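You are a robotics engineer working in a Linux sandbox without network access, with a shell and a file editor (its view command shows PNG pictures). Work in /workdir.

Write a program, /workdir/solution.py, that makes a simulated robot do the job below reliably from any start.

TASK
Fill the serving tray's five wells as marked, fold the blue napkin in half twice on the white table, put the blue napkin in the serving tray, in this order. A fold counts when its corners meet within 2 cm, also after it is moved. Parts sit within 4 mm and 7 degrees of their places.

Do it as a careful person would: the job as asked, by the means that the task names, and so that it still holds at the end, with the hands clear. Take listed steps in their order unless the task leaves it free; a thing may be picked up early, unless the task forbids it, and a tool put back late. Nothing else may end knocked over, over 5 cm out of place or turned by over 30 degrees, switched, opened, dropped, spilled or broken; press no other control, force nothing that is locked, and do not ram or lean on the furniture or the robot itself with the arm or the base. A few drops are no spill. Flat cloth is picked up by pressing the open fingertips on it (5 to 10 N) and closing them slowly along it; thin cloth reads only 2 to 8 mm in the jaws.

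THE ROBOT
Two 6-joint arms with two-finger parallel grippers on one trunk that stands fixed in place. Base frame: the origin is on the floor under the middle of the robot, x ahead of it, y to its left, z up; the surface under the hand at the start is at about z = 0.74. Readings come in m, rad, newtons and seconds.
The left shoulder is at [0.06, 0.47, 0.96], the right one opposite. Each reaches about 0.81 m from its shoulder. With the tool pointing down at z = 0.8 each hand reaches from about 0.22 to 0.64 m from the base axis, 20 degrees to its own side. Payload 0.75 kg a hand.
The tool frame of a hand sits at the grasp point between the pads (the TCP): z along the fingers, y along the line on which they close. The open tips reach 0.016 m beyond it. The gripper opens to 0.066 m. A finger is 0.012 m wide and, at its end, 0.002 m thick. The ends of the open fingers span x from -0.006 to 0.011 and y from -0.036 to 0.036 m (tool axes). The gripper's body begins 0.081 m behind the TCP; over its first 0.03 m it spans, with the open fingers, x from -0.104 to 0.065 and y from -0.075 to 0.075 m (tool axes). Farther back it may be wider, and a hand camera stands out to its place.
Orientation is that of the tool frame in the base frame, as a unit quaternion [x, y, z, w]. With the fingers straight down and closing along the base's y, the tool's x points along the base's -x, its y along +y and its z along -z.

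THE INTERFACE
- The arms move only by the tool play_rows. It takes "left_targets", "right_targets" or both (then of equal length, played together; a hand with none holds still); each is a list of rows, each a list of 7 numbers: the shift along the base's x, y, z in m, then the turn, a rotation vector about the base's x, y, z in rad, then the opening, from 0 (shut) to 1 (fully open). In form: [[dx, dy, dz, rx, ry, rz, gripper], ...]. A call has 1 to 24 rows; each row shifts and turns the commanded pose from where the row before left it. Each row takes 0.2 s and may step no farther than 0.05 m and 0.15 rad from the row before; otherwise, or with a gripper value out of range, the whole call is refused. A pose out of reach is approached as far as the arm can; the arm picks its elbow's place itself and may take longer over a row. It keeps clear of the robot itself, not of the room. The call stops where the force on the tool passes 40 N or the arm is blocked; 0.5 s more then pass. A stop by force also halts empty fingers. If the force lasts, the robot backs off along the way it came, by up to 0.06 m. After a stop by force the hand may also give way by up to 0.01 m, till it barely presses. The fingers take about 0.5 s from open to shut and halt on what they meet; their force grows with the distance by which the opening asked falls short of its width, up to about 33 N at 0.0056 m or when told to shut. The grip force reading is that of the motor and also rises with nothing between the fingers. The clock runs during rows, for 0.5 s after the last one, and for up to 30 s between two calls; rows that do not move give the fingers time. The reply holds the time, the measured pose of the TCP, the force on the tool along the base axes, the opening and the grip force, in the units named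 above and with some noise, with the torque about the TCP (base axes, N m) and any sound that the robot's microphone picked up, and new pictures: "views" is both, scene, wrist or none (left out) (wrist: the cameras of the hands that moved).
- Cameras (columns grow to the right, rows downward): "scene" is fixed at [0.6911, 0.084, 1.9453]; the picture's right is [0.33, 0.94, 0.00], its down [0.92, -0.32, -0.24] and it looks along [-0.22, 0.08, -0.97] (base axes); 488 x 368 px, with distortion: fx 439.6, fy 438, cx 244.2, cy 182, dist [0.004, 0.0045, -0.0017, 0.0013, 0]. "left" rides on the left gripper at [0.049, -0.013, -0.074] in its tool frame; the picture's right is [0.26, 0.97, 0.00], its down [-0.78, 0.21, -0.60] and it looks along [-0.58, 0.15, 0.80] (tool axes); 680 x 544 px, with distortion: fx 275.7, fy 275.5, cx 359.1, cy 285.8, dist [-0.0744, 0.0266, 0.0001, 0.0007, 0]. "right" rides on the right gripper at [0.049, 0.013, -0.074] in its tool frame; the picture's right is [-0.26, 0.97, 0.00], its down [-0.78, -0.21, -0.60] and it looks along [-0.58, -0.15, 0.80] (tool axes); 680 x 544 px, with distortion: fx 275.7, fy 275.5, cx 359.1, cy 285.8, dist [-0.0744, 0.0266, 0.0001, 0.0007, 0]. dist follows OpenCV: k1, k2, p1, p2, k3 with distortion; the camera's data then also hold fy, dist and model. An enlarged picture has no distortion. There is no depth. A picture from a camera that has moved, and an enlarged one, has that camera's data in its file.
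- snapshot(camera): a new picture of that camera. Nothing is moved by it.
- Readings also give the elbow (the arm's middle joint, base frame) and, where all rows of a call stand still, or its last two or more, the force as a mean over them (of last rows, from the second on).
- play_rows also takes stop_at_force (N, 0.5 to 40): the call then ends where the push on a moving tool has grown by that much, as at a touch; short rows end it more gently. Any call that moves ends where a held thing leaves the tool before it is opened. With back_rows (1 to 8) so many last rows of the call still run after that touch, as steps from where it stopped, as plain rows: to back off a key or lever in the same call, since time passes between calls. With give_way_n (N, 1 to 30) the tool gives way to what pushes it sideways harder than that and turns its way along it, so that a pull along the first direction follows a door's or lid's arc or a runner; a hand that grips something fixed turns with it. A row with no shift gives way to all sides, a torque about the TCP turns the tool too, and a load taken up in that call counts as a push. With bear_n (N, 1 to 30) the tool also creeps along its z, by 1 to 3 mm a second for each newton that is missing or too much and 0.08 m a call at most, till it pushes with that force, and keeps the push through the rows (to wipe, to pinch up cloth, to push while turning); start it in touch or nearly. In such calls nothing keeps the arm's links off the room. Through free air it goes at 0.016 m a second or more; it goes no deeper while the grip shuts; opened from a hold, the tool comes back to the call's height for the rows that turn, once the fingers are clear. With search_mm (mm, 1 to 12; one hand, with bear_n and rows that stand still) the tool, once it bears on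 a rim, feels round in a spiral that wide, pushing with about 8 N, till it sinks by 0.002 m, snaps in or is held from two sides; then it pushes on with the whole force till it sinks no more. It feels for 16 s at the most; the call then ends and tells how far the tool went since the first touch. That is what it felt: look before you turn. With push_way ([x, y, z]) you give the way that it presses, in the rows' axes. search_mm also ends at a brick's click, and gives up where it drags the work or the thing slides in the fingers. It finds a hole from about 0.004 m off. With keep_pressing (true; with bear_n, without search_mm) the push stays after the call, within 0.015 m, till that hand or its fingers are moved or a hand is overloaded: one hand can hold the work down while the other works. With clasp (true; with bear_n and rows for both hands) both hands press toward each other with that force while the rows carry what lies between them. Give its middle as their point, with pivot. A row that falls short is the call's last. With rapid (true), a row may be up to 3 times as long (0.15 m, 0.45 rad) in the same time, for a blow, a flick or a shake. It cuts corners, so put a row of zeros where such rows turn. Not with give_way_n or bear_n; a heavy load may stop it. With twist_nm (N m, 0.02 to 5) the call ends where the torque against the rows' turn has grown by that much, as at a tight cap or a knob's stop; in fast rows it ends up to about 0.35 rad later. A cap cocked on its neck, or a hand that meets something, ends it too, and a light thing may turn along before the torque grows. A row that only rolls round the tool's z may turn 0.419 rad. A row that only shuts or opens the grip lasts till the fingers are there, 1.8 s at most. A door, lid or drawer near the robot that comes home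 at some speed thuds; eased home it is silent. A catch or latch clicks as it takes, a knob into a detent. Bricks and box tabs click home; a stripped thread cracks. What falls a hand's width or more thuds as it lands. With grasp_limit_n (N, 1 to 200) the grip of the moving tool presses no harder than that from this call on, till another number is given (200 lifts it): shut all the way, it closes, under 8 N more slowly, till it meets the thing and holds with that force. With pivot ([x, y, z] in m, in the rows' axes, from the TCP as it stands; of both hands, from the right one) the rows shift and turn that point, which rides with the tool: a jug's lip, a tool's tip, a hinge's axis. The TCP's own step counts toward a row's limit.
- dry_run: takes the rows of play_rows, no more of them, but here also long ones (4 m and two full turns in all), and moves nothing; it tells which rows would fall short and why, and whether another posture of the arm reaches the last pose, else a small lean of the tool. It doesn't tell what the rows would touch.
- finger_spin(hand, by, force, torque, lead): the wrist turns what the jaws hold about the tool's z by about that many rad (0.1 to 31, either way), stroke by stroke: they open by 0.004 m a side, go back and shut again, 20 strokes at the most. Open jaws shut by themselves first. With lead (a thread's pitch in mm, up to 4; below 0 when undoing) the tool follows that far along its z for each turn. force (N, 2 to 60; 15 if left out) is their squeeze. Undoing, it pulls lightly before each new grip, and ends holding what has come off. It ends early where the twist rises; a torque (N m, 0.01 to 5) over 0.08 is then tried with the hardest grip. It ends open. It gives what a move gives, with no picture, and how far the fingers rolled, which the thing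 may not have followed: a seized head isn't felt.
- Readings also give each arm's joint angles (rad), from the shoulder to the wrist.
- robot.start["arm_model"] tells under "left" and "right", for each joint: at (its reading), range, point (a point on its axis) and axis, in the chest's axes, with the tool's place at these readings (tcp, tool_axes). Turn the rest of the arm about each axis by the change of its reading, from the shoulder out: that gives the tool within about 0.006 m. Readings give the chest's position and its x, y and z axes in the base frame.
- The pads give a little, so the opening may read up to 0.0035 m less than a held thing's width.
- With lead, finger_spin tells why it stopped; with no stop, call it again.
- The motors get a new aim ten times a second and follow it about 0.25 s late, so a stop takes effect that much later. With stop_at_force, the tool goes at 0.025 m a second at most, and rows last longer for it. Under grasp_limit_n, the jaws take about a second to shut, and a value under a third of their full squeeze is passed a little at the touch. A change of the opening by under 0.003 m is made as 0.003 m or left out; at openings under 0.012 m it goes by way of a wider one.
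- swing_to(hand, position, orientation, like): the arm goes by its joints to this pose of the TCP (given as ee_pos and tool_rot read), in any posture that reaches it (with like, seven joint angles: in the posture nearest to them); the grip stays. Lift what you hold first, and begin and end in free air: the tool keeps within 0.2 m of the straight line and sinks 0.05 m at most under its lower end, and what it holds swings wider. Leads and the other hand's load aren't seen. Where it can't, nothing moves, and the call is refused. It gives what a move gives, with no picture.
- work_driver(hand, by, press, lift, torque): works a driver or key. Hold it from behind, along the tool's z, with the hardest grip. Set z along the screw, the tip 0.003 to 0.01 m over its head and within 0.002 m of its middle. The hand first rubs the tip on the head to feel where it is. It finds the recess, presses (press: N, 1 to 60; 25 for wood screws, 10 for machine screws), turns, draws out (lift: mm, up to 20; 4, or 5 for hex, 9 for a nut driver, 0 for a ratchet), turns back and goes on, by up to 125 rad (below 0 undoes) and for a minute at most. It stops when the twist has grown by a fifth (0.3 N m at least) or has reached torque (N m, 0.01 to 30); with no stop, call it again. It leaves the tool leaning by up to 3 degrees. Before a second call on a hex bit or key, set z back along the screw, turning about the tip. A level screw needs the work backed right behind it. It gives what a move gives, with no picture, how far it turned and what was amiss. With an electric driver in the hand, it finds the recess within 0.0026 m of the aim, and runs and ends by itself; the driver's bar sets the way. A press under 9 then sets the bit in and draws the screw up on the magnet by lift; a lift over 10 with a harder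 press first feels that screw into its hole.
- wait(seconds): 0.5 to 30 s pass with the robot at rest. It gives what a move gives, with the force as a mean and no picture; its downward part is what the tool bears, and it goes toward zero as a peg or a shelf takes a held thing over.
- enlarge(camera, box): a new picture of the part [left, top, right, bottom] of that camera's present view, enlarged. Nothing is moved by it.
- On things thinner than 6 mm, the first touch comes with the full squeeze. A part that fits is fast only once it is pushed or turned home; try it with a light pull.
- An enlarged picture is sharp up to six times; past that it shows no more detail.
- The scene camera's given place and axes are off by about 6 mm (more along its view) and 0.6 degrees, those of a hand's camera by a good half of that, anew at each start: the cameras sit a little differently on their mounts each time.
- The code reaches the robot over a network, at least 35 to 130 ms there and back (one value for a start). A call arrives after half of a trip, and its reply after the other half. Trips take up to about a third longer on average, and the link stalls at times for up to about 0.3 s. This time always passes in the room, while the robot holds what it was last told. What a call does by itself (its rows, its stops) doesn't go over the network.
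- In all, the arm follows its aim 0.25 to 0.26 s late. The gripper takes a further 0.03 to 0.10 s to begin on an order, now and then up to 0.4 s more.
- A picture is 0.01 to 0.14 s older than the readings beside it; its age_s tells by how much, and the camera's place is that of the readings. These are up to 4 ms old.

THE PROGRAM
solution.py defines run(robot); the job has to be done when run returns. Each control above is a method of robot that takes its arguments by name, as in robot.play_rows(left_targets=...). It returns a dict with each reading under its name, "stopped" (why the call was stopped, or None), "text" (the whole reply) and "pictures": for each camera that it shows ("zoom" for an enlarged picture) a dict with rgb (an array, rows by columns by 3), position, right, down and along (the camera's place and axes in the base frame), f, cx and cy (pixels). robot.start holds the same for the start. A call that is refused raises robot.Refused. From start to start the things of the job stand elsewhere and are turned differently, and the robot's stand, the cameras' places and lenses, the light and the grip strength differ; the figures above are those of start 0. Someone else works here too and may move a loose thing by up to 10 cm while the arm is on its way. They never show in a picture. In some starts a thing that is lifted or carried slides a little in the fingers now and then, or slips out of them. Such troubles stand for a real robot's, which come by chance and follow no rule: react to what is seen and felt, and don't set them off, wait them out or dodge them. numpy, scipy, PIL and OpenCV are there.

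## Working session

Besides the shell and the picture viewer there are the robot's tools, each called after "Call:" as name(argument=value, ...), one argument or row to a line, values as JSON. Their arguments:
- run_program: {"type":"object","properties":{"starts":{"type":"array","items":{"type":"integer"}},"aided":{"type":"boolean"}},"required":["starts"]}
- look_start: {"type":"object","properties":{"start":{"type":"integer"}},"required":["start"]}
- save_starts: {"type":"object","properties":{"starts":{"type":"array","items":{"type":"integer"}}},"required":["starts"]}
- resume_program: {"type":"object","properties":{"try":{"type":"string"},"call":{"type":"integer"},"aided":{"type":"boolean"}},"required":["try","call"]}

Start 0 reads:
t: 0.0
left_ee_pos: [0.342, 0.2883, 0.9901]
left_tool_rot: [0.001, 1.0, 0.006, -0.009]
left_contact_force: [-0.4, 0.8, 0.0]
left_wrist_torque: [0.03, -0.03, -0.02]
left_width: 0.0661
left_grasp_force: 0.0
left_joint angles: [0.572, -0.037, 0.0, 1.85, 0.0, 1.349, 0.569]
left_elbow: [0.1011, 0.4439, 1.2621]
right_ee_pos: [0.3507, 0.0002, 0.9515]
right_tool_rot: [-0.005, 1.0, -0.01, -0.006]
right_contact_force: [0.1, -0.1, 0.8]
right_wrist_torque: [-0.01, 0.02, -0.05]
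right_width: 0.0661
right_grasp_force: 0.1
right_joint angles: [1.018, 0.813, 0.0, 0.663, 0.002, 1.689, 1.007]
right_elbow: [0.1959, -0.25, 1.123]
chest position: [-0.0001, -0.0001, 0.9601]
chest axes: [[1.0, 0.0, 0.0], [0.0, 1.0, 0.0], [0.0, 0.0, 1.0]]
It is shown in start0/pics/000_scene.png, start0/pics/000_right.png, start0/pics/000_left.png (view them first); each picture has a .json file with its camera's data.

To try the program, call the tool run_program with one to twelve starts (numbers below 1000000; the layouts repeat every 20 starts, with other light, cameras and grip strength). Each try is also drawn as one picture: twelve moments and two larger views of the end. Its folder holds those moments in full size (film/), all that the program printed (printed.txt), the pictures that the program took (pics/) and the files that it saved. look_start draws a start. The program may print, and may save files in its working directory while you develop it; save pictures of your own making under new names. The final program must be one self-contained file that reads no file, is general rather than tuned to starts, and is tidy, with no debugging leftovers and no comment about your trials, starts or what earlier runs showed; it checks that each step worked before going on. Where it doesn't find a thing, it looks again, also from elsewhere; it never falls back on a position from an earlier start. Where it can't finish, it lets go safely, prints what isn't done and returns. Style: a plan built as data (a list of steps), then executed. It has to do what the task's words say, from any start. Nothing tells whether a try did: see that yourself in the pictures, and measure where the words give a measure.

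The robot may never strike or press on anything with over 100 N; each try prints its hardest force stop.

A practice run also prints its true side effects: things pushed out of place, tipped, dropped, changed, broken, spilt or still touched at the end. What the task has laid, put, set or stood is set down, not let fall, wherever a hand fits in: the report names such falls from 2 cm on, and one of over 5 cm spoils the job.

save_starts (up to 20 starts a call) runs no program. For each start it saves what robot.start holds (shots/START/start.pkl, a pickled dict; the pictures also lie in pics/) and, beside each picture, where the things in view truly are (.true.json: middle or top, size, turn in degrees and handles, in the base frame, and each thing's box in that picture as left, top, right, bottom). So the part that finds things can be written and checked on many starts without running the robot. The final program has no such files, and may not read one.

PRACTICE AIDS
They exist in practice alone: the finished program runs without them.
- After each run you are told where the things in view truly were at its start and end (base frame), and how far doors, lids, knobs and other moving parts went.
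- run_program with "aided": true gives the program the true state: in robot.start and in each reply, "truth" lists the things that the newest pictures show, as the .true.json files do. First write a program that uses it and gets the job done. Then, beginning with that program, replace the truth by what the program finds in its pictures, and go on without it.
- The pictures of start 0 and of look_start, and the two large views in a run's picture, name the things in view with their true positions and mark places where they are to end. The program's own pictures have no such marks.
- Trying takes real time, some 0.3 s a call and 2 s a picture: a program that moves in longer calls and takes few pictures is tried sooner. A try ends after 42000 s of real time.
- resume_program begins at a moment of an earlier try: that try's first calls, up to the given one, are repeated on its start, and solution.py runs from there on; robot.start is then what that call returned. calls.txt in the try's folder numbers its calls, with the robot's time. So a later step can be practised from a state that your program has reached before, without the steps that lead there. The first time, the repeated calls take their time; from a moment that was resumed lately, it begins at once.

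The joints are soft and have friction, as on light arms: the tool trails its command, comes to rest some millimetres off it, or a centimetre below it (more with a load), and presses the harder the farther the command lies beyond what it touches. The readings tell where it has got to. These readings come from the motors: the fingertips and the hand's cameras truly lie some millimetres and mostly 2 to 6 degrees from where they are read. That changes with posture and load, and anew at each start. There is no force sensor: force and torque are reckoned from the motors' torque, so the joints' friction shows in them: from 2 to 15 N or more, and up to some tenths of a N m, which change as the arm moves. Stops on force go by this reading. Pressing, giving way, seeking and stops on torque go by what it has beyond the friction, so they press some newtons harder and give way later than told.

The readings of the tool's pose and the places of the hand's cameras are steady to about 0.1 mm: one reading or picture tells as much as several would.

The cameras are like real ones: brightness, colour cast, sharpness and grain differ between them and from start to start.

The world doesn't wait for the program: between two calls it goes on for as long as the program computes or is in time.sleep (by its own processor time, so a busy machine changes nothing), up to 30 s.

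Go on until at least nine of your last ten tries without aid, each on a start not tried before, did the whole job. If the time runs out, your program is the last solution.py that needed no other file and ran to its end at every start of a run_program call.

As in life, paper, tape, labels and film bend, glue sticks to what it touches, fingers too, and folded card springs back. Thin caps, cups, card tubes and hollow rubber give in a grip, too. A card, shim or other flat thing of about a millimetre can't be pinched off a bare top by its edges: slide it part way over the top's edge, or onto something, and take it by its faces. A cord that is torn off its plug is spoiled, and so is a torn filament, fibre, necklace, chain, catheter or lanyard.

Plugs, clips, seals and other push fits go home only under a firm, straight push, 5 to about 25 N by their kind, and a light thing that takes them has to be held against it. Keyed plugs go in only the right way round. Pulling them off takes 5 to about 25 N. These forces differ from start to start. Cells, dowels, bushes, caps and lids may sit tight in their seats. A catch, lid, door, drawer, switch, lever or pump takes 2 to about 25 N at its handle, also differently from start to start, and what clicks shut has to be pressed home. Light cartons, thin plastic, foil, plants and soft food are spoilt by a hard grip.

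```bash
cd /workdir; ls -laR . | head -50; cat start0/pics/*.json; nproc; free -g; python3 -c "import numpy, scipy, cv2, PIL; print(numpy.__version__, scipy.__version__, cv2.__version__, PIL.__version__)"
```

```text
.:
total 16
drwxr-xr-x  4 agent agent 4096 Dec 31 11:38 .
drwxr-xr-x 22 root  root  4096 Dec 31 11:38 ..
drwxr-xr-x  2 agent agent 4096 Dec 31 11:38 pics
drwxr-xr-x  3 agent agent 4096 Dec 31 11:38 start0

./pics:
total 8
drwxr-xr-x 2 agent agent 4096 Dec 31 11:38 .
drwxr-xr-x 4 agent agent 4096 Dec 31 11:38 ..

./start0:
total 12
drwxr-xr-x 3 agent agent 4096 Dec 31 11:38 .
drwxr-xr-x 4 agent agent 4096 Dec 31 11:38 ..
drwxr-xr-x 2 agent agent 4096 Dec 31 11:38 pics

./start0/pics:
total 1260
drwxr-xr-x 2 agent agent   4096 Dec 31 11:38 .
drwxr-xr-x 3 agent agent   4096 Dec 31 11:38 ..
-rw-r--r-- 1 agent agent    276 Jan  1  1970 000_left.json
-rw-r--r-- 1 agent agent 493786 Jan  1  1970 000_left.png
-rw-r--r-- 1 agent agent    278 Jan  1  1970 000_right.json
-rw-r--r-- 1 agent agent 516553 Jan  1  1970 000_right.png
-rw-r--r-- 1 agent agent    273 Jan  1  1970 000_scene.json
-rw-r--r-- 1 agent agent 253324 Jan  1  1970 000_scene.png
{"position": [0.2947, 0.2747, 1.0636], "right": [-0.2536, 0.9672, 0.0139], "down": [0.7867, 0.1978, 0.5847], "along": [0.5628, 0.1593, -0.8112], "f": 275.7, "cx": 359.1, "cy": 285.8, "fy": 275.5, "dist": [-0.0744, 0.0266, 0.0001, 0.0007, 0], "model": "radial", "age_s": 0.015}{"position": [0.3026, 0.0144, 1.0254], "right": [0.2465, 0.9689, -0.0238], "down": [0.7855, -0.1854, 0.5904], "along": [0.5675, -0.1643, -0.8068], "f": 275.7, "cx": 359.1, "cy": 285.8, "fy": 275.5, "dist": [-0.0744, 0.0266, 0.0001, 0.0007, 0], "model": "radial", "age_s": 0.019}{"position": [0.6911, 0.084, 1.9453], "right": [0.3323, 0.9432, 0.0], "down": [0.9162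, -0.3228, -0.2373], "along": [-0.2238, 0.0789, -0.9714], "f": 439.6, "cx": 244.2, "cy": 182.0, "fy": 438.0, "dist": [0.004, 0.0045, -0.0017, 0.0013, 0], "model": "radial", "age_s": 0.104}2
               total        used        free      shared  buff/cache   available
Mem:               3           0           3           0           0           3
Swap:              0           0           0
2.3.5 1.16.1 4.12.0 12.3.0
```

View /workdir/start0/pics/000_scene.png

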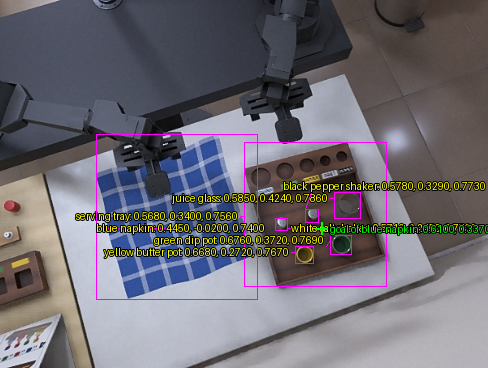

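View /workdir/start0/pics/000_right.png

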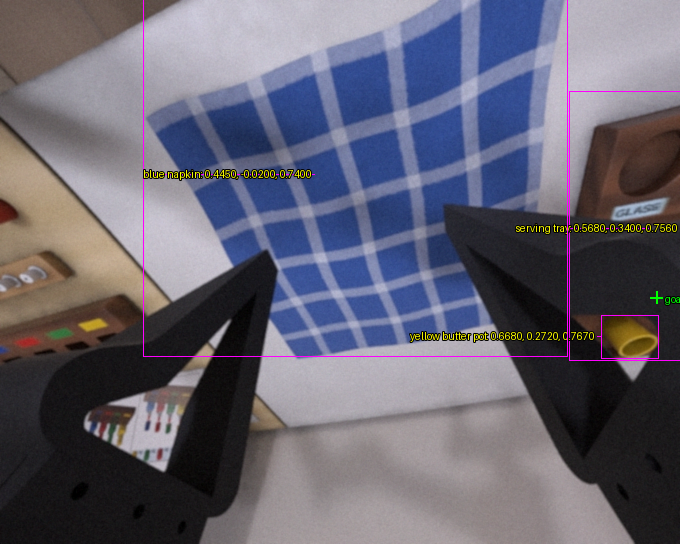

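View /workdir/start0/pics/000_left.png

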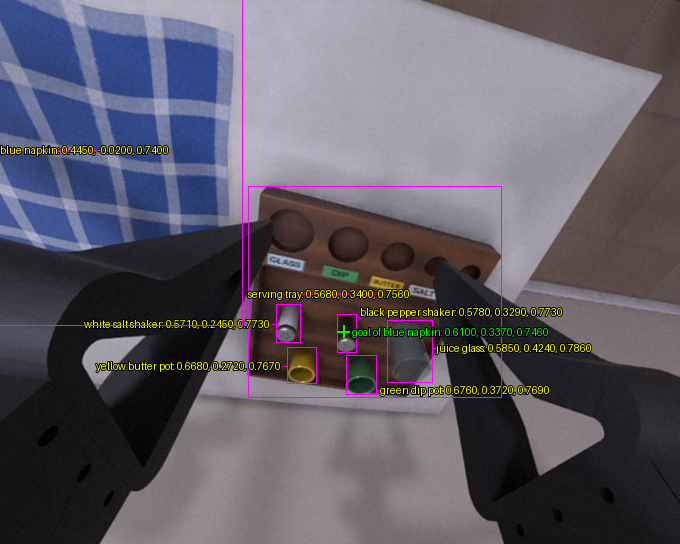

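Call:
save_starts(
  starts=[0,1,2,3,4,5,6,7,8,9,10,11,12,13,14,15,16,17,18,19],
)

```text
shots/0: start.pkl, pics/000_scene.true.json, pics/000_right.true.json, pics/000_left.true.json
shots/1: start.pkl, pics/000_scene.true.json, pics/000_right.true.json, pics/000_left.true.json
shots/2: start.pkl, pics/000_scene.true.json, pics/000_right.true.json, pics/000_left.true.json
shots/3: start.pkl, pics/000_scene.true.json, pics/000_right.true.json, pics/000_left.true.json
shots/4: start.pkl, pics/000_scene.true.json, pics/000_right.true.json, pics/000_left.true.json
shots/5: start.pkl, pics/000_scene.true.json, pics/000_right.true.json, pics/000_left.true.json
shots/6: start.pkl, pics/000_scene.true.json, pics/000_right.true.json, pics/000_left.true.json
shots/7: start.pkl, pics/000_scene.true.json, pics/000_right.true.json, pics/000_left.true.json
shots/8: start.pkl, pics/000_scene.true.json, pics/000_right.true.json, pics/000_left.true.json
shots/9: start.pkl, pics/000_scene.true.json, pics/000_right.true.json, pics/000_left.true.json
shots/10: start.pkl, pics/000_scene.true.json, pics/000_right.true.json, pics/000_left.true.json
shots/11: start.pkl, pics/000_scene.true.json, pics/000_right.true.json, pics/000_left.true.json
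shots/12: start.pkl, pics/000_scene.true.json, pics/000_right.true.json, pics/000_left.true.json
shots/13: start.pkl, pics/000_scene.true.json, pics/000_right.true.json, pics/000_left.true.json
shots/14: start.pkl, pics/000_scene.true.json, pics/000_right.true.json, pics/000_left.true.json
shots/15: start.pkl, pics/000_scene.true.json, pics/000_right.true.json, pics/000_left.true.json
shots/16: start.pkl, pics/000_scene.true.json, pics/000_right.true.json, pics/000_left.true.json
shots/17: start.pkl, pics/000_scene.true.json, pics/000_right.true.json, pics/000_left.true.json
shots/18: start.pkl, pics/000_scene.true.json, pics/000_right.true.json, pics/000_left.true.json
shots/19: start.pkl, pics/000_scene.true.json, pics/000_right.true.json, pics/000_left.true.json
```

```bash
cd /workdir; ls -R shots/0; cat shots/0/pics/000_scene.true.json; echo; python3 -c "
import pickle
d=pickle.load(open('shots/0/start.pkl','rb'))
for k,v in d.items():
    if k=='pictures':
        for c,p in v.items(): print(c,{kk:(vv.shape if kk=='rgb' else vv) for kk,vv in p.items()})
    else: print(k,':',v)
"
```

```text
shots/0:
pics
start.pkl

shots/0/pics:
000_left.json
000_left.png
000_left.true.json
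000_right.json
000_right.png
000_right.true.json
000_scene.json
000_scene.png
000_scene.true.json
{"time_s": 0.0, "things": [{"name": "serving tray", "centre": [0.568, 0.34, 0.756], "size": [0.3, 0.33, 0.032], "yaw": 86.0, "tilt": 0, "foot_top_z": [0.74, 0.772], "box": [244, 142, 386, 286]}, {"name": "juice glass", "centre": [0.585, 0.424, 0.786], "size": [0.056, 0.055, 0.08], "yaw": 86.0, "tilt": 0, "foot_top_z": [0.746, 0.826], "box": [334, 192, 360, 218]}, {"name": "green dip pot", "centre": [0.676, 0.372, 0.769], "size": [0.05, 0.049, 0.046], "yaw": 86.0, "tilt": 0, "foot_top_z": [0.746, 0.792], "box": [330, 235, 351, 254]}, {"name": "yellow butter pot", "centre": [0.668, 0.272, 0.767], "size": [0.043, 0.042, 0.042], "yaw": 86.0, "tilt": 0, "foot_top_z": [0.746, 0.788], "box": [295, 246, 313, 263]}, {"name": "white salt shaker", "centre": [0.571, 0.245, 0.773], "size": [0.027, 0.027, 0.055], "yaw": 86.0, "tilt": 0, "foot_top_z": [0.746, 0.801], "box": [275, 218, 287, 230]}, {"name": "black pepper shaker", "centre": [0.578, 0.329, 0.773], "size": [0.027, 0.027, 0.055], "yaw": 86.0, "tilt": 0, "foot_top_z": [0.746, 0.801], "box": [305, 209, 318, 222]}, {"name": "blue napkin", "centre": [0.445, -0.02, 0.74], "corners": [[0.622, 0.161, 0.741], [0.261, 0.169, 0.741], [0.259, -0.194, 0.741], [0.62, -0.203, 0.741]], "top_z": 0.742, "own_corners": [[0.261, 0.169, 0.741], [0.259, -0.194, 0.741], [0.62, -0.203, 0.741], [0.622, 0.161, 0.741]], "lies_open": 1.0, "box": [96, 134, 257, 299]}, {"name": "white table", "top": [0.52, 0.13, 0.74], "size": [0.9, 0.61], "yaw": -90.0}, {"name": "serving tray", "top": [0.61, 0.337, 0.746], "size": [0.282, 0.23], "yaw": 86.0}]}
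stopped : None
text : t: 0.0
left_ee_pos: [0.342, 0.2883, 0.9901]
left_tool_rot: [0.001, 1.0, 0.006, -0.009]
left_contact_force: [-0.4, 0.8, 0.0]
left_wrist_torque: [0.03, -0.03, -0.02]
left_width: 0.0661
left_grasp_force: 0.0
left_joint angles: [0.572, -0.037, 0.0, 1.85, 0.0, 1.349, 0.569]
left_elbow: [0.1011, 0.4439, 1.2621]
right_ee_pos: [0.3507, 0.0002, 0.9515]
right_tool_rot: [-0.005, 1.0, -0.01, -0.006]
right_contact_force: [0.1, -0.1, 0.8]
right_wrist_torque: [-0.01, 0.02, -0.05]
right_width: 0.0661
right_grasp_force: 0.1
right_joint angles: [1.018, 0.813, 0.0, 0.663, 0.002, 1.689, 1.007]
right_elbow: [0.1959, -0.25, 1.123]
chest position: [-0.0001, -0.0001, 0.9601]
chest axes: [[1.0, 0.0, 0.0], [0.0, 1.0, 0.0], [0.0, 0.0, 1.0]]
t : 0.0
left_ee_pos : [0.342, 0.2883, 0.9901]
left_tool_rot : [0.001, 1.0, 0.006, -0.009]
left_contact_force : [-0.4, 0.8, 0.0]
left_wrist_torque : [0.03, -0.03, -0.02]
left_width : 0.0661
left_grasp_force : 0.0
left_joint angles : [0.572, -0.037, 0.0, 1.85, 0.0, 1.349, 0.569]
left_elbow : [0.1011, 0.4439, 1.2621]
right_ee_pos : [0.3507, 0.0002, 0.9515]
right_tool_rot : [-0.005, 1.0, -0.01, -0.006]
right_contact_force : [0.1, -0.1, 0.8]
right_wrist_torque : [-0.01, 0.02, -0.05]
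right_width : 0.0661
right_grasp_force : 0.1
right_joint angles : [1.018, 0.813, 0.0, 0.663, 0.002, 1.689, 1.007]
right_elbow : [0.1959, -0.25, 1.123]
chest position : [-0.0001, -0.0001, 0.9601]
chest axes : [[1.0, 0.0, 0.0], [0.0, 1.0, 0.0], [0.0, 0.0, 1.0]]
scene {'position': array([0.6911, 0.084 , 1.9453]), 'right': array([0.3323, 0.9432, 0.    ]), 'down': array([ 0.9162, -0.3228, -0.2373]), 'along': array([-0.2238,  0.0789, -0.9714]), 'f': 439.6, 'cx': 244.2, 'cy': 182.0, 'fy': 438.0, 'dist': array([ 0.004 ,  0.0045, -0.0017,  0.0013,  0.    ]), 'model': 'radial', 'age_s': 0.104, 'rgb': (368, 488, 3)}
right {'position': array([0.3026, 0.0144, 1.0254]), 'right': array([ 0.2465,  0.9689, -0.0238]), 'down': array([ 0.7855, -0.1854,  0.5904]), 'along': array([ 0.5675, -0.1643, -0.8068]), 'f': 275.7, 'cx': 359.1, 'cy': 285.8, 'fy': 275.5, 'dist': array([-0.0744,  0.0266,  0.0001,  0.0007,  0.    ]), 'model': 'radial', 'age_s': 0.019, 'rgb': (544, 680, 3)}
left {'position': array([0.2947, 0.2747, 1.0636]), 'right': array([-0.2536,  0.9672,  0.0139]), 'down': array([0.7867, 0.1978, 0.5847]), 'along': array([ 0.5628,  0.1593, -0.8112]), 'f': 275.7, 'cx': 359.1, 'cy': 285.8, 'fy': 275.5, 'dist': array([-0.0744,  0.0266,  0.0001,  0.0007,  0.    ]), 'model': 'radial', 'age_s': 0.015, 'rgb': (544, 680, 3)}
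arm_model : {'left': {'at': [0.57229, -0.03683, 0.0, 1.85075, 0.00017, 1.34931, 0.5695], 'range': [[-3.05433, 3.05433], [-1.81514, 1.22173], [0.0, 0.0], [0.03491, 3.10669], [-3.05433, 3.05433], [-1.8326, 2.19911], [-3.05433, 3.05433]], 'point': [[0.06, 0.47, -0.048], [0.06, 0.47, 0.0], [0.06, 0.47, 0.0], [0.1007, 0.4438, 0.302], [0.2639, 0.3386, 0.2539], [0.3455, 0.2861, 0.2298], [0.3436, 0.2873, 0.1251]], 'axis': [[0.0, 0.0, -1.0], [0.5415, 0.8407, 0.0], [0.0, 0.0, 0.0], [0.5415, 0.8407, 0.0], [-0.816, 0.5256, 0.2407], [0.5415, 0.8407, -0.0001], [0.0182, -0.0116, 0.9998]], 'slides': [False, False, False, False, False, False, False], 'tcp': [0.342, 0.2884, 0.0301], 'tool_axes': [[-0.9998, 0.0019, 0.0174], [0.0021, 0.9999, 0.0116], [-0.0174, 0.0116, -0.9998]]}, 'right': {'at': [1.017, 0.81245, 0.0, 0.66392, 0.00105, 1.68896, 1.00636], 'range': [[-3.05433, 3.05433], [-1.81514, 1.22173], [0.0, 0.0], [0.03491, 3.10669], [-3.05433, 3.05433], [-1.8326, 2.19911], [-3.05433, 3.05433]], 'point': [[0.06, -0.47, -0.0481], [0.06, -0.47, 0.0], [0.06, -0.47, 0.0], [0.1961, -0.2499, 0.1631], [0.3008, -0.0806, 0.1819], [0.3532, 0.0041, 0.1913], [0.3518, 0.002, 0.0866]], 'axis': [[0.0, 0.0, 1.0], [-0.8505, 0.5259, 0.0], [0.0, 0.0, 0.0], [-0.8505, 0.5259, 0.0], [0.5236, 0.8467, 0.0942], [-0.8506, 0.5258, 0.0011], [-0.0134, -0.0196, -0.9997]], 'slides': [False, False, False, False, False, False, False], 'tcp': [0.3506, 0.0002, -0.0084], 'tool_axes': [[-0.9999, -0.0098, 0.0128], [-0.0101, 0.9998, -0.0195], [-0.0126, -0.0196, -0.9997]]}}
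```

```bash
cd /workdir; mkdir -p dev; cat > dev/mont.py <<'E'
import pickle, numpy as np, cv2
for cam,sc in (('scene',1.0),('left',0.72),('right',0.72)):
  for part in range(2):
    ims=[]
    for s in range(part*10,part*10+10):
        d=pickle.load(open(f'shots/{s}/start.pkl','rb'))
        im=d['pictures'][cam]['rgb'][:,:,::-1].copy()
        im=cv2.resize(im,None,fx=sc,fy=sc,interpolation=cv2.INTER_AREA)
        cv2.putText(im,str(s),(5,25),0,0.9,(0,255,255),2)
        ims.append(im)
    ims+= [np.zeros_like(ims[0])]*2
    cv2.imwrite(f'dev/m_{cam}{part}.png',np.vstack([np.hstack(ims[i:i+4]) for i in range(0,12,4)]))
E
python3 dev/mont.py
```

```text
(no output)
```

View /workdir/dev/m_scene0.png

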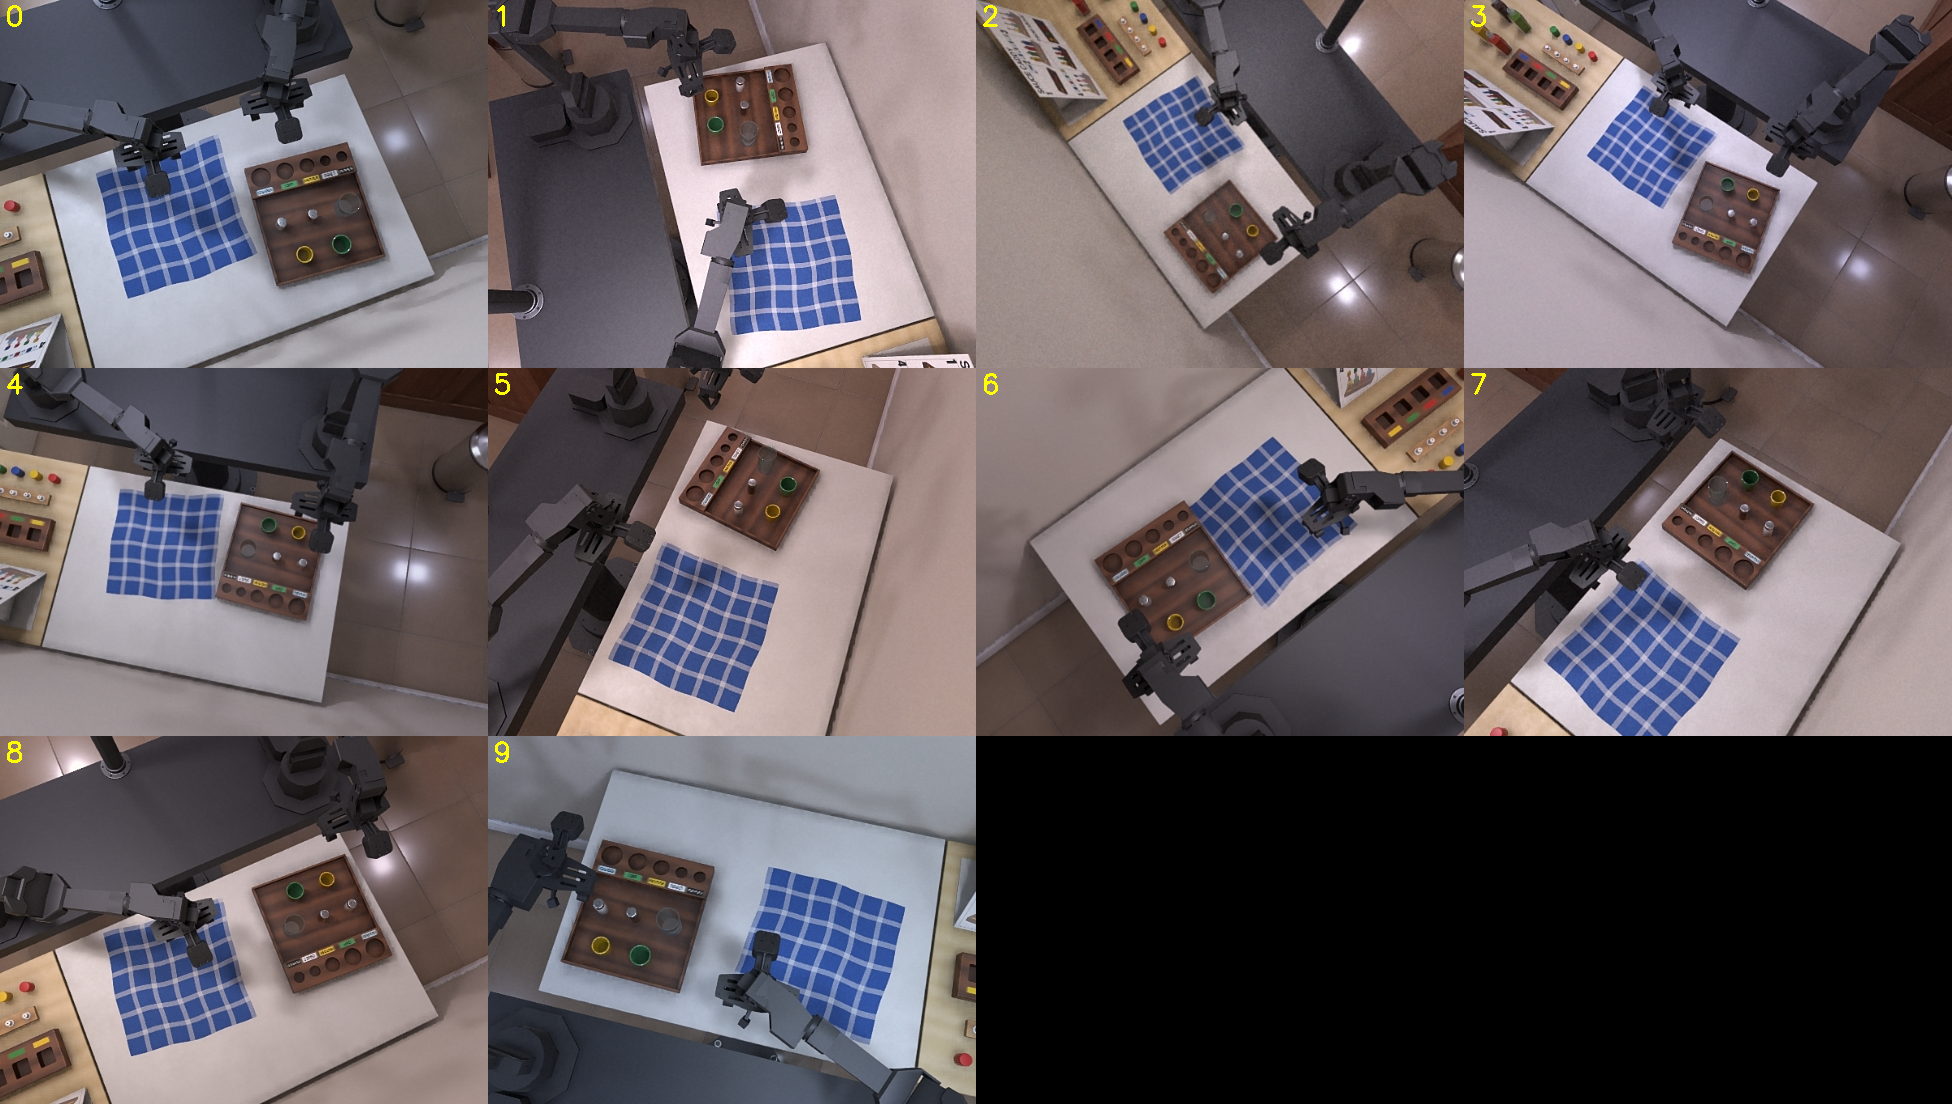

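View /workdir/dev/m_scene1.png

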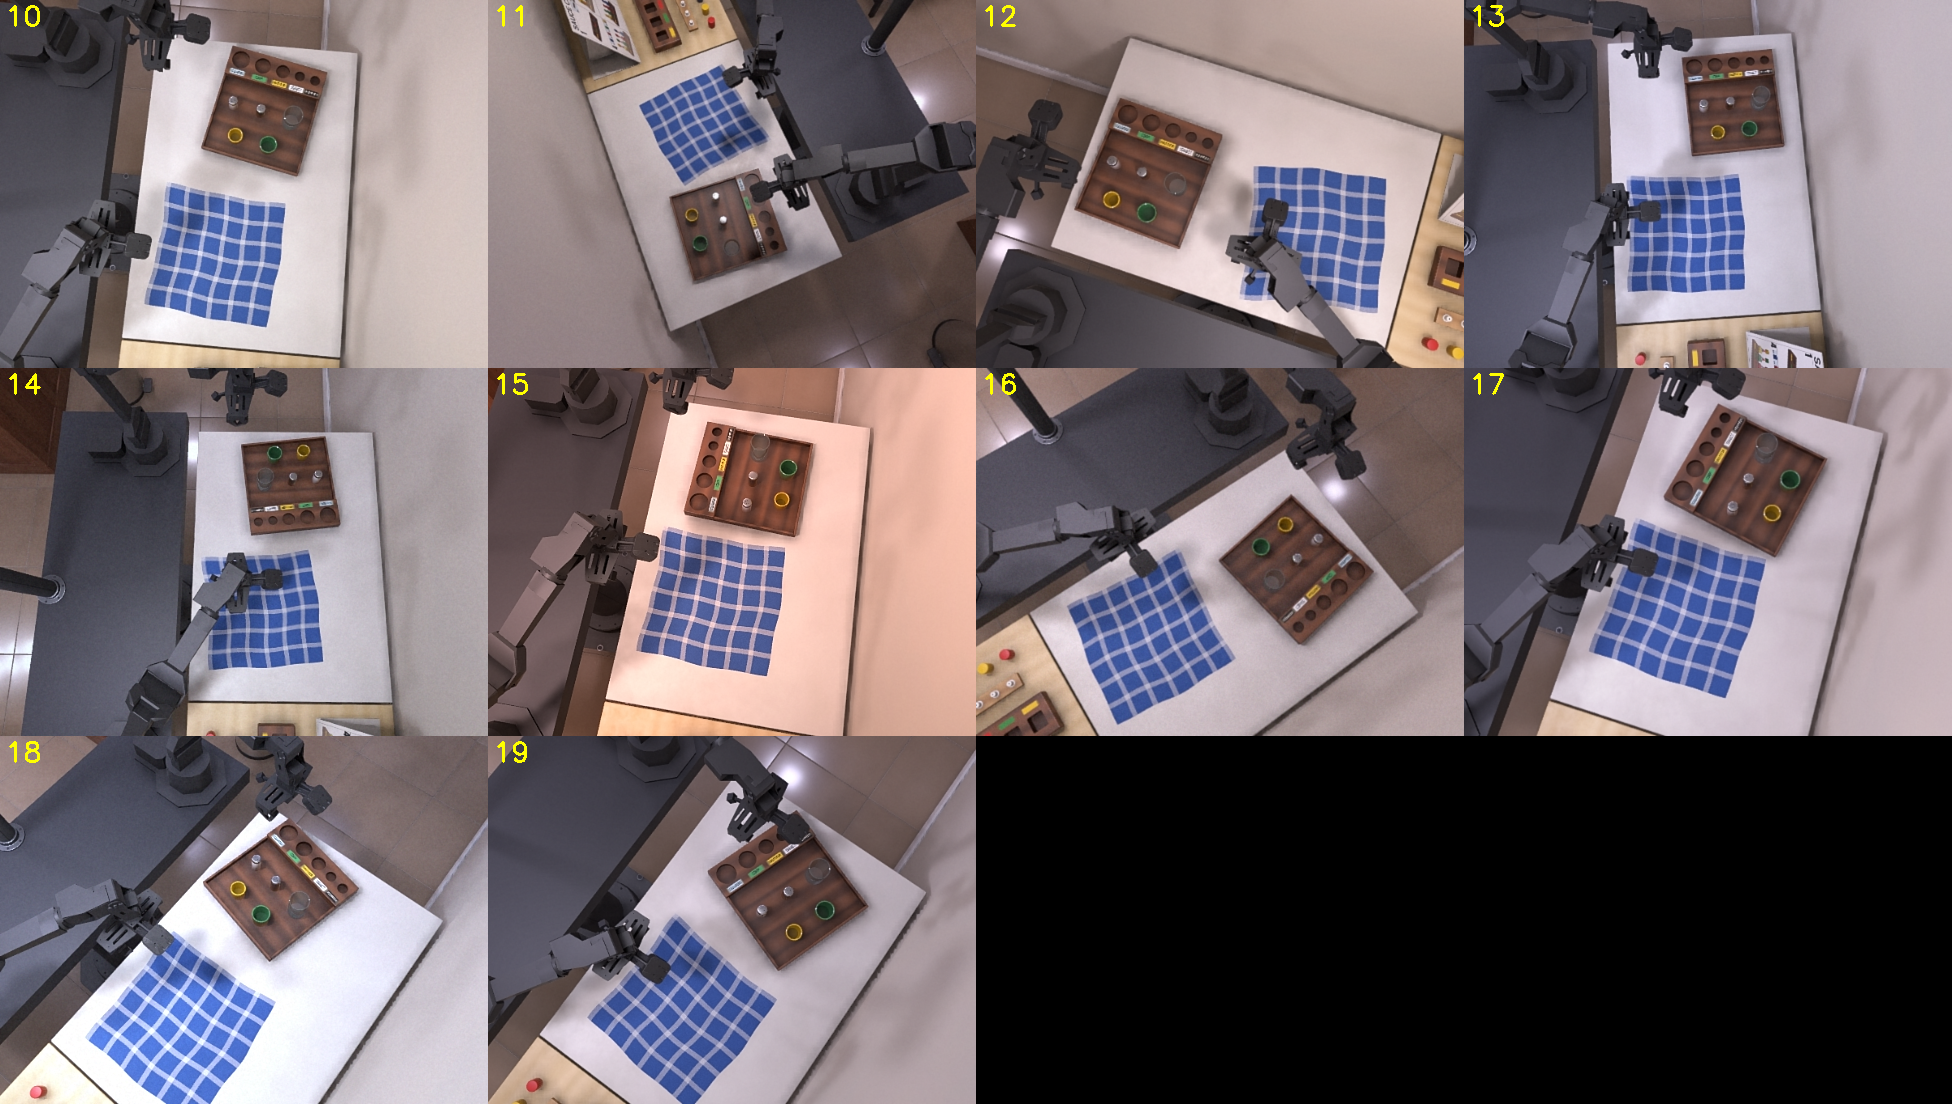

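```bash
cd /workdir; python3 -c "
import json,pickle,numpy as np
for s in range(20):
    T=json.load(open(f'shots/{s}/pics/000_scene.true.json'))['things']
    d=pickle.load(open(f'shots/{s}/start.pkl','rb'))
    print('==',s,d['left_ee_pos'],d['right_ee_pos'],d['pictures']['scene']['position'],d['chest position'])
    for t in T:
        if 'corners' in t: print('  ',t['name'],[c[:2] for c in t['own_corners']])
        else: print('  ',t['name'],t.get('centre',t.get('top')),t['size'],t['yaw'])
" > dev/layouts.txt; head -80 dev/layouts.txt
```

```text
== 0 [0.342, 0.2883, 0.9901] [0.3507, 0.0002, 0.9515] [0.6911 0.084  1.9453] [-0.0001, -0.0001, 0.9601]
   serving tray [0.568, 0.34, 0.756] [0.3, 0.33, 0.032] 86.0
   juice glass [0.585, 0.424, 0.786] [0.056, 0.055, 0.08] 86.0
   green dip pot [0.676, 0.372, 0.769] [0.05, 0.049, 0.046] 86.0
   yellow butter pot [0.668, 0.272, 0.767] [0.043, 0.042, 0.042] 86.0
   white salt shaker [0.571, 0.245, 0.773] [0.027, 0.027, 0.055] 86.0
   black pepper shaker [0.578, 0.329, 0.773] [0.027, 0.027, 0.055] 86.0
   blue napkin [[0.261, 0.169], [0.259, -0.194], [0.62, -0.203], [0.622, 0.161]]
   white table [0.52, 0.13, 0.74] [0.9, 0.61] -90.0
   serving tray [0.61, 0.337, 0.746] [0.282, 0.23] 86.0
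== 1 [0.3359, 0.3741, 1.0646] [0.3499, 0.0191, 0.9498] [ 0.3015 -0.1402  1.9244] [0.0001, 0.0001, 0.9601]
   serving tray [0.503, 0.396, 0.756] [0.3, 0.33, 0.032] -98.0
   juice glass [0.481, 0.313, 0.786] [0.056, 0.055, 0.08] -98.0
   green dip pot [0.393, 0.371, 0.769] [0.05, 0.049, 0.046] -98.0
   yellow butter pot [0.407, 0.47, 0.767] [0.043, 0.042, 0.042] -98.0
   white salt shaker [0.506, 0.492, 0.773] [0.027, 0.027, 0.055] -98.0
   black pepper shaker [0.494, 0.407, 0.773] [0.027, 0.027, 0.055] -98.0
   blue napkin [[0.329, 0.131], [0.28, -0.227], [0.633, -0.286], [0.685, 0.074]]
   white table [0.52, 0.13, 0.74] [0.9, 0.61] -90.0
   serving tray [0.462, 0.402, 0.746] [0.282, 0.23] -98.0
== 2 [0.3782, 0.4308, 1.0434] [0.286, 0.0175, 0.9517] [0.5134 0.2635 1.963 ] [0.0001, 0.0001, 0.9598]
   serving tray [0.565, 0.343, 0.756] [0.3, 0.33, 0.032] -88.0
   juice glass [0.557, 0.258, 0.786] [0.056, 0.055, 0.08] -88.0
   green dip pot [0.461, 0.3, 0.769] [0.05, 0.049, 0.046] -88.0
   yellow butter pot [0.458, 0.4, 0.767] [0.043, 0.042, 0.042] -88.0
   white salt shaker [0.552, 0.438, 0.773] [0.027, 0.027, 0.055] -88.0
   black pepper shaker [0.554, 0.353, 0.773] [0.027, 0.027, 0.055] -88.0
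   blue napkin [[0.27, 0.125], [0.247, -0.237], [0.606, -0.266], [0.628, 0.096]]
   white table [0.52, 0.13, 0.74] [0.9, 0.61] -90.0
   serving tray [0.523, 0.342, 0.746] [0.282, 0.23] -88.0
== 3 [0.3305, 0.3938, 1.0613] [0.3504, 0.0209, 0.9506] [0.6681 0.3598 1.9353] [-0.0002, 0.0001, 0.96]
   serving tray [0.558, 0.372, 0.756] [0.3, 0.33, 0.032] -77.0
   juice glass [0.567, 0.287, 0.786] [0.056, 0.055, 0.08] -77.0
   green dip pot [0.464, 0.31, 0.769] [0.05, 0.049, 0.046] -77.0
   yellow butter pot [0.442, 0.408, 0.767] [0.043, 0.042, 0.042] -77.0
   white salt shaker [0.527, 0.463, 0.773] [0.027, 0.027, 0.055] -77.0
   black pepper shaker [0.546, 0.38, 0.773] [0.027, 0.027, 0.055] -77.0
   blue napkin [[0.311, 0.169], [0.309, -0.194], [0.67, -0.203], [0.672, 0.161]]
   white table [0.57, 0.13, 0.74] [0.9, 0.61] -90.0
   serving tray [0.517, 0.363, 0.746] [0.282, 0.23] -77.0
== 4 [0.3701, 0.4297, 1.0421] [0.2856, 0.0211, 0.9506] [0.6278 0.298  1.9524] [0.0, -0.0, 0.96]
   serving tray [0.465, 0.354, 0.756] [0.3, 0.33, 0.032] -94.0
   juice glass [0.45, 0.27, 0.786] [0.056, 0.055, 0.08] -94.0
   green dip pot [0.358, 0.321, 0.769] [0.05, 0.049, 0.046] -94.0
   yellow butter pot [0.364, 0.421, 0.767] [0.043, 0.042, 0.042] -94.0
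   white salt shaker [0.461, 0.45, 0.773] [0.027, 0.027, 0.055] -94.0
   black pepper shaker [0.456, 0.365, 0.773] [0.027, 0.027, 0.055] -94.0
   blue napkin [[0.269, 0.152], [0.318, -0.206], [0.675, -0.165], [0.626, 0.194]]
   white table [0.57, 0.13, 0.74] [0.9, 0.61] -90.0
   serving tray [0.424, 0.357, 0.746] [0.282, 0.23] -94.0
== 5 [0.3494, 0.4601, 1.0271] [0.2874, -0.0085, 1.0427] [ 0.6568 -0.2424  1.8938] [-0.0002, -0.0001, 0.96]
   serving tray [0.476, 0.392, 0.756] [0.3, 0.33, 0.032] 81.0
   juice glass [0.499, 0.475, 0.786] [0.056, 0.055, 0.08] 81.0
   green dip pot [0.586, 0.416, 0.769] [0.05, 0.049, 0.046] 81.0
   yellow butter pot [0.57, 0.317, 0.767] [0.043, 0.042, 0.042] 81.0
   white salt shaker [0.471, 0.297, 0.773] [0.027, 0.027, 0.055] 81.0
   black pepper shaker [0.484, 0.381, 0.773] [0.027, 0.027, 0.055] 81.0
   blue napkin [[0.296, 0.136], [0.293, -0.227], [0.653, -0.236], [0.656, 0.127]]
   white table [0.57, 0.13, 0.74] [0.9, 0.61] -90.0
   serving tray [0.517, 0.386, 0.746] [0.282, 0.23] 81.0
== 6 [0.3118, 0.4845, 1.0278] [0.3501, 0.0129, 0.9501] [0.2981 0.3618 1.9432] [0.0, 0.0001, 0.9601]
   serving tray [0.495, 0.377, 0.756] [0.3, 0.33, 0.032] -93.0
   juice glass [0.481, 0.293, 0.786] [0.056, 0.055, 0.08] -93.0
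   green dip pot [0.388, 0.342, 0.769] [0.05, 0.049, 0.046] -93.0
   yellow butter pot [0.392, 0.442, 0.767] [0.043, 0.042, 0.042] -93.0
   white salt shaker [0.489, 0.472, 0.773] [0.027, 0.027, 0.055] -93.0
   black pepper shaker [0.485, 0.387, 0.773] [0.027, 0.027, 0.055] -93.0
   blue napkin [[0.271, 0.231], [0.298, -0.131], [0.656, -0.11], [0.628, 0.22]]
   white table [0.52, 0.18, 0.74] [0.9, 0.61] -90.0
   serving tray [0.453, 0.379, 0.746] [0.282, 0.23] -93.0
   red screw cap [0.28, -0.378, 0.757] [0.029, 0.029, 0.034] 0.0
== 7 [0.3109, 0.321, 1.0698] [0.3505, 0.0011, 0.9509] [ 0.7376 -0.1585  1.9061] [0.0, -0.0001, 0.96]
   serving tray [0.461, 0.385, 0.756] [0.3, 0.33, 0.032] 177.0
   juice glass [0.377, 0.399, 0.786] [0.056, 0.055, 0.08] 177.0
   green dip pot [0.427, 0.492, 0.769] [0.05, 0.049, 0.046] 177.0
   yellow butter pot [0.526, 0.487, 0.767] [0.043, 0.042, 0.042] 177.0
   white salt shaker [0.557, 0.39, 0.773] [0.027, 0.027, 0.055] 177.0
   black pepper shaker [0.472, 0.394, 0.773] [0.027, 0.027, 0.055] 177.0
   blue napkin [[0.306, 0.119], [0.288, -0.244], [0.647, -0.268], [0.665, 0.094]]
   white table [0.57, 0.13, 0.74] [0.9, 0.61] -90.0
```

```bash
cd /workdir; grep -E "==|napkin|0.032|table" dev/layouts.txt | tail -52; python3 -c "
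import json,pickle,numpy as np
for s in range(20):
    T={}
    for t in json.load(open(f'shots/{s}/pics/000_scene.true.json'))['things']:
        T.setdefault(t['name'],t)
    tr=T['serving tray'];a=np.radians(tr['yaw']);R=np.array([[np.cos(a),np.sin(a)],[-np.sin(a),np.cos(a)]])
    print(s,[np.round(R@(np.array(T[n]['centre'][:2])-tr['centre'][:2]),3).tolist() for n in ['juice glass','green dip pot','yellow butter pot','white salt shaker','black pepper shaker'] if n in T])
"
```

```text
== 7 [0.3109, 0.321, 1.0698] [0.3505, 0.0011, 0.9509] [ 0.7376 -0.1585  1.9061] [0.0, -0.0001, 0.96]
   serving tray [0.461, 0.385, 0.756] [0.3, 0.33, 0.032] 177.0
   blue napkin [[0.306, 0.119], [0.288, -0.244], [0.647, -0.268], [0.665, 0.094]]
   white table [0.57, 0.13, 0.74] [0.9, 0.61] -90.0
== 8 [0.3156, 0.4193, 1.0563] [0.35, 0.0104, 0.9503] [0.5872 0.0518 1.9642] [-0.0002, 0.0001, 0.9599]
   serving tray [0.453, 0.354, 0.756] [0.3, 0.33, 0.032] -94.0
   blue napkin [[0.265, 0.126], [0.219, -0.234], [0.575, -0.287], [0.621, 0.074]]
   white table [0.52, 0.08, 0.74] [0.9, 0.61] -90.0
== 9 [0.4067, 0.4346, 0.9996] [0.2856, 0.0188, 0.9503] [0.1754 0.0447 1.9332] [-0.0002, 0.0, 0.96]
   serving tray [0.446, 0.347, 0.756] [0.3, 0.33, 0.032] -91.0
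   blue napkin [[0.293, 0.095], [0.264, -0.267], [0.623, -0.302], [0.651, 0.06]]
   white table [0.52, 0.08, 0.74] [0.9, 0.61] -90.0
== 10 [0.3641, 0.3921, 1.0829] [0.2862, -0.0341, 1.0395] [ 0.5682 -0.0052  1.9618] [0.0, -0.0002, 0.96]
   serving tray [0.608, 0.373, 0.756] [0.3, 0.33, 0.032] -12.0
   blue napkin [[0.336, 0.132], [0.309, -0.229], [0.667, -0.263], [0.695, 0.099]]
   white table [0.57, 0.13, 0.74] [0.9, 0.61] -90.0
== 11 [0.3384, 0.3831, 0.9776] [0.2835, 0.0371, 0.9512] [0.558  0.5104 1.9151] [0.0001, -0.0002, 0.96]
   serving tray [0.527, 0.384, 0.756] [0.3, 0.33, 0.032] 85.0
   blue napkin [[0.259, 0.158], [0.308, -0.202], [0.665, -0.159], [0.616, 0.201]]
   white table [0.52, 0.18, 0.74] [0.9, 0.61] -90.0
== 12 [0.3798, 0.4669, 1.0677] [0.3504, 0.0192, 0.9503] [0.3365 0.0962 1.9654] [-0.0002, -0.0, 0.9601]
   serving tray [0.477, 0.351, 0.756] [0.3, 0.33, 0.032] -92.0
   blue napkin [[0.232, 0.016], [0.311, -0.338], [0.664, -0.266], [0.585, 0.088]]
   white table [0.52, 0.08, 0.74] [0.9, 0.61] -90.0
== 13 [0.376, 0.4387, 0.9795] [0.2852, 0.0229, 0.9514] [ 0.4885 -0.04    1.9494] [0.0001, -0.0001, 0.9601]
   serving tray [0.611, 0.399, 0.756] [0.3, 0.33, 0.032] 2.0
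   blue napkin [[0.254, 0.178], [0.245, -0.185], [0.605, -0.201], [0.614, 0.162]]
   white table [0.52, 0.18, 0.74] [0.9, 0.61] -90.0
== 14 [0.3571, 0.444, 1.0838] [0.3501, -0.0014, 0.9517] [ 0.3746 -0.1177  1.9401] [-0.0001, 0.0001, 0.96]
   serving tray [0.528, 0.38, 0.756] [0.3, 0.33, 0.032] -174.0
   blue napkin [[0.232, 0.123], [0.268, -0.239], [0.627, -0.209], [0.59, 0.152]]
   white table [0.52, 0.13, 0.74] [0.9, 0.61] -90.0
== 15 [0.3644, 0.3788, 1.0688] [0.2873, -0.0065, 1.0334] [ 0.586  -0.1852  1.9212] [-0.0001, -0.0, 0.9599]
   serving tray [0.538, 0.354, 0.756] [0.3, 0.33, 0.032] 87.0
   blue napkin [[0.311, 0.169], [0.309, -0.194], [0.67, -0.203], [0.672, 0.161]]
   white table [0.57, 0.13, 0.74] [0.9, 0.61] -90.0
== 16 [0.3742, 0.4656, 1.0813] [0.2853, 0.0247, 0.9815] [0.6329 0.0483 1.9547] [0.0001, -0.0, 0.96]
   serving tray [0.528, 0.376, 0.756] [0.3, 0.33, 0.032] -81.0
   blue napkin [[0.287, 0.13], [0.25, -0.231], [0.607, -0.275], [0.644, 0.086]]
   white table [0.52, 0.13, 0.74] [0.9, 0.61] -90.0
== 17 [0.4112, 0.3631, 1.0729] [0.3502, 0.0142, 0.9509] [ 0.6087 -0.0817  1.9458] [0.0, 0.0, 0.9599]
   serving tray [0.561, 0.351, 0.756] [0.3, 0.33, 0.032] 78.0
   blue napkin [[0.311, 0.169], [0.309, -0.194], [0.67, -0.203], [0.672, 0.161]]
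   white table [0.57, 0.13, 0.74] [0.9, 0.61] -90.0
== 18 [0.3973, 0.4342, 1.026] [0.3508, -0.0111, 0.9944] [ 0.7159 -0.0902  1.9287] [-0.0001, 0.0002, 0.9599]
   serving tray [0.462, 0.382, 0.756] [0.3, 0.33, 0.032] -13.0
   blue napkin [[0.293, 0.093], [0.32, -0.269], [0.679, -0.249], [0.652, 0.113]]
   white table [0.57, 0.13, 0.74] [0.9, 0.61] -90.0
== 19 [0.4237, 0.3917, 1.0102] [0.3511, 0.0138, 0.951] [0.5872 0.0721 1.9679] [-0.0, 0.0, 0.9598]
   serving tray [0.567, 0.369, 0.756] [0.3, 0.33, 0.032] 71.0
   blue napkin [[0.355, 0.141], [0.331, -0.221], [0.69, -0.252], [0.714, 0.11]]
   white table [0.57, 0.13, 0.74] [0.9, 0.61] -90.0
0 [[0.085, -0.011], [0.039, -0.106], [-0.061, -0.104], [-0.095, -0.01], [-0.01, -0.011]]
1 [[0.085, -0.01], [0.04, -0.105], [-0.06, -0.105], [-0.095, -0.01], [-0.01, -0.01]]
2 [[0.085, -0.011], [0.039, -0.105], [-0.061, -0.105], [-0.095, -0.01], [-0.01, -0.011]]
3 [[0.085, -0.01], [0.039, -0.106], [-0.061, -0.105], [-0.096, -0.01], [-0.01, -0.01]]
4 [[0.085, -0.009], [0.04, -0.104], [-0.06, -0.105], [-0.095, -0.011], [-0.01, -0.01]]
5 [[0.086, -0.01], [0.041, -0.105], [-0.059, -0.105], [-0.095, -0.01], [-0.01, -0.01]]
6 [[0.085, -0.01], [0.041, -0.105], [-0.06, -0.106], [-0.095, -0.011], [-0.009, -0.011]]
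7 [[0.085, -0.01], [0.04, -0.105], [-0.06, -0.105], [-0.096, -0.01], [-0.011, -0.01]]
8 [[0.085, -0.01], [0.04, -0.104], [-0.06, -0.105], [-0.095, -0.011], [-0.01, -0.01]]
9 [[0.085, -0.011], [0.04, -0.105], [-0.06, -0.105], [-0.095, -0.01], [-0.01, -0.01]]
10 [[0.086, -0.008], [0.041, -0.104], [-0.059, -0.104], [-0.095, -0.01], [-0.009, -0.009]]
11 [[0.085, -0.01], [0.04, -0.105], [-0.059, -0.106], [-0.094, -0.01], [-0.01, -0.01]]
12 [[0.085, -0.01], [0.04, -0.106], [-0.06, -0.105], [-0.095, -0.01], [-0.01, -0.01]]
13 [[0.085, -0.01], [0.04, -0.104], [-0.06, -0.105], [-0.095, -0.011], [-0.01, -0.011]]
14 [[0.086, -0.009], [0.041, -0.105], [-0.059, -0.105], [-0.095, -0.01], [-0.01, -0.01]]
15 [[0.085, -0.011], [0.04, -0.105], [-0.061, -0.104], [-0.096, -0.01], [-0.011, -0.01]]
16 [[0.084, -0.011], [0.039, -0.105], [-0.061, -0.105], [-0.096, -0.009], [-0.011, -0.01]]
17 [[0.085, -0.01], [0.041, -0.105], [-0.059, -0.106], [-0.095, -0.011], [-0.01, -0.01]]
18 [[0.085, -0.009], [0.041, -0.105], [-0.059, -0.105], [-0.095, -0.011], [-0.01, -0.01]]
19 [[0.085, -0.01], [0.039, -0.105], [-0.06, -0.104], [-0.095, -0.009], [-0.01, -0.01]]
```

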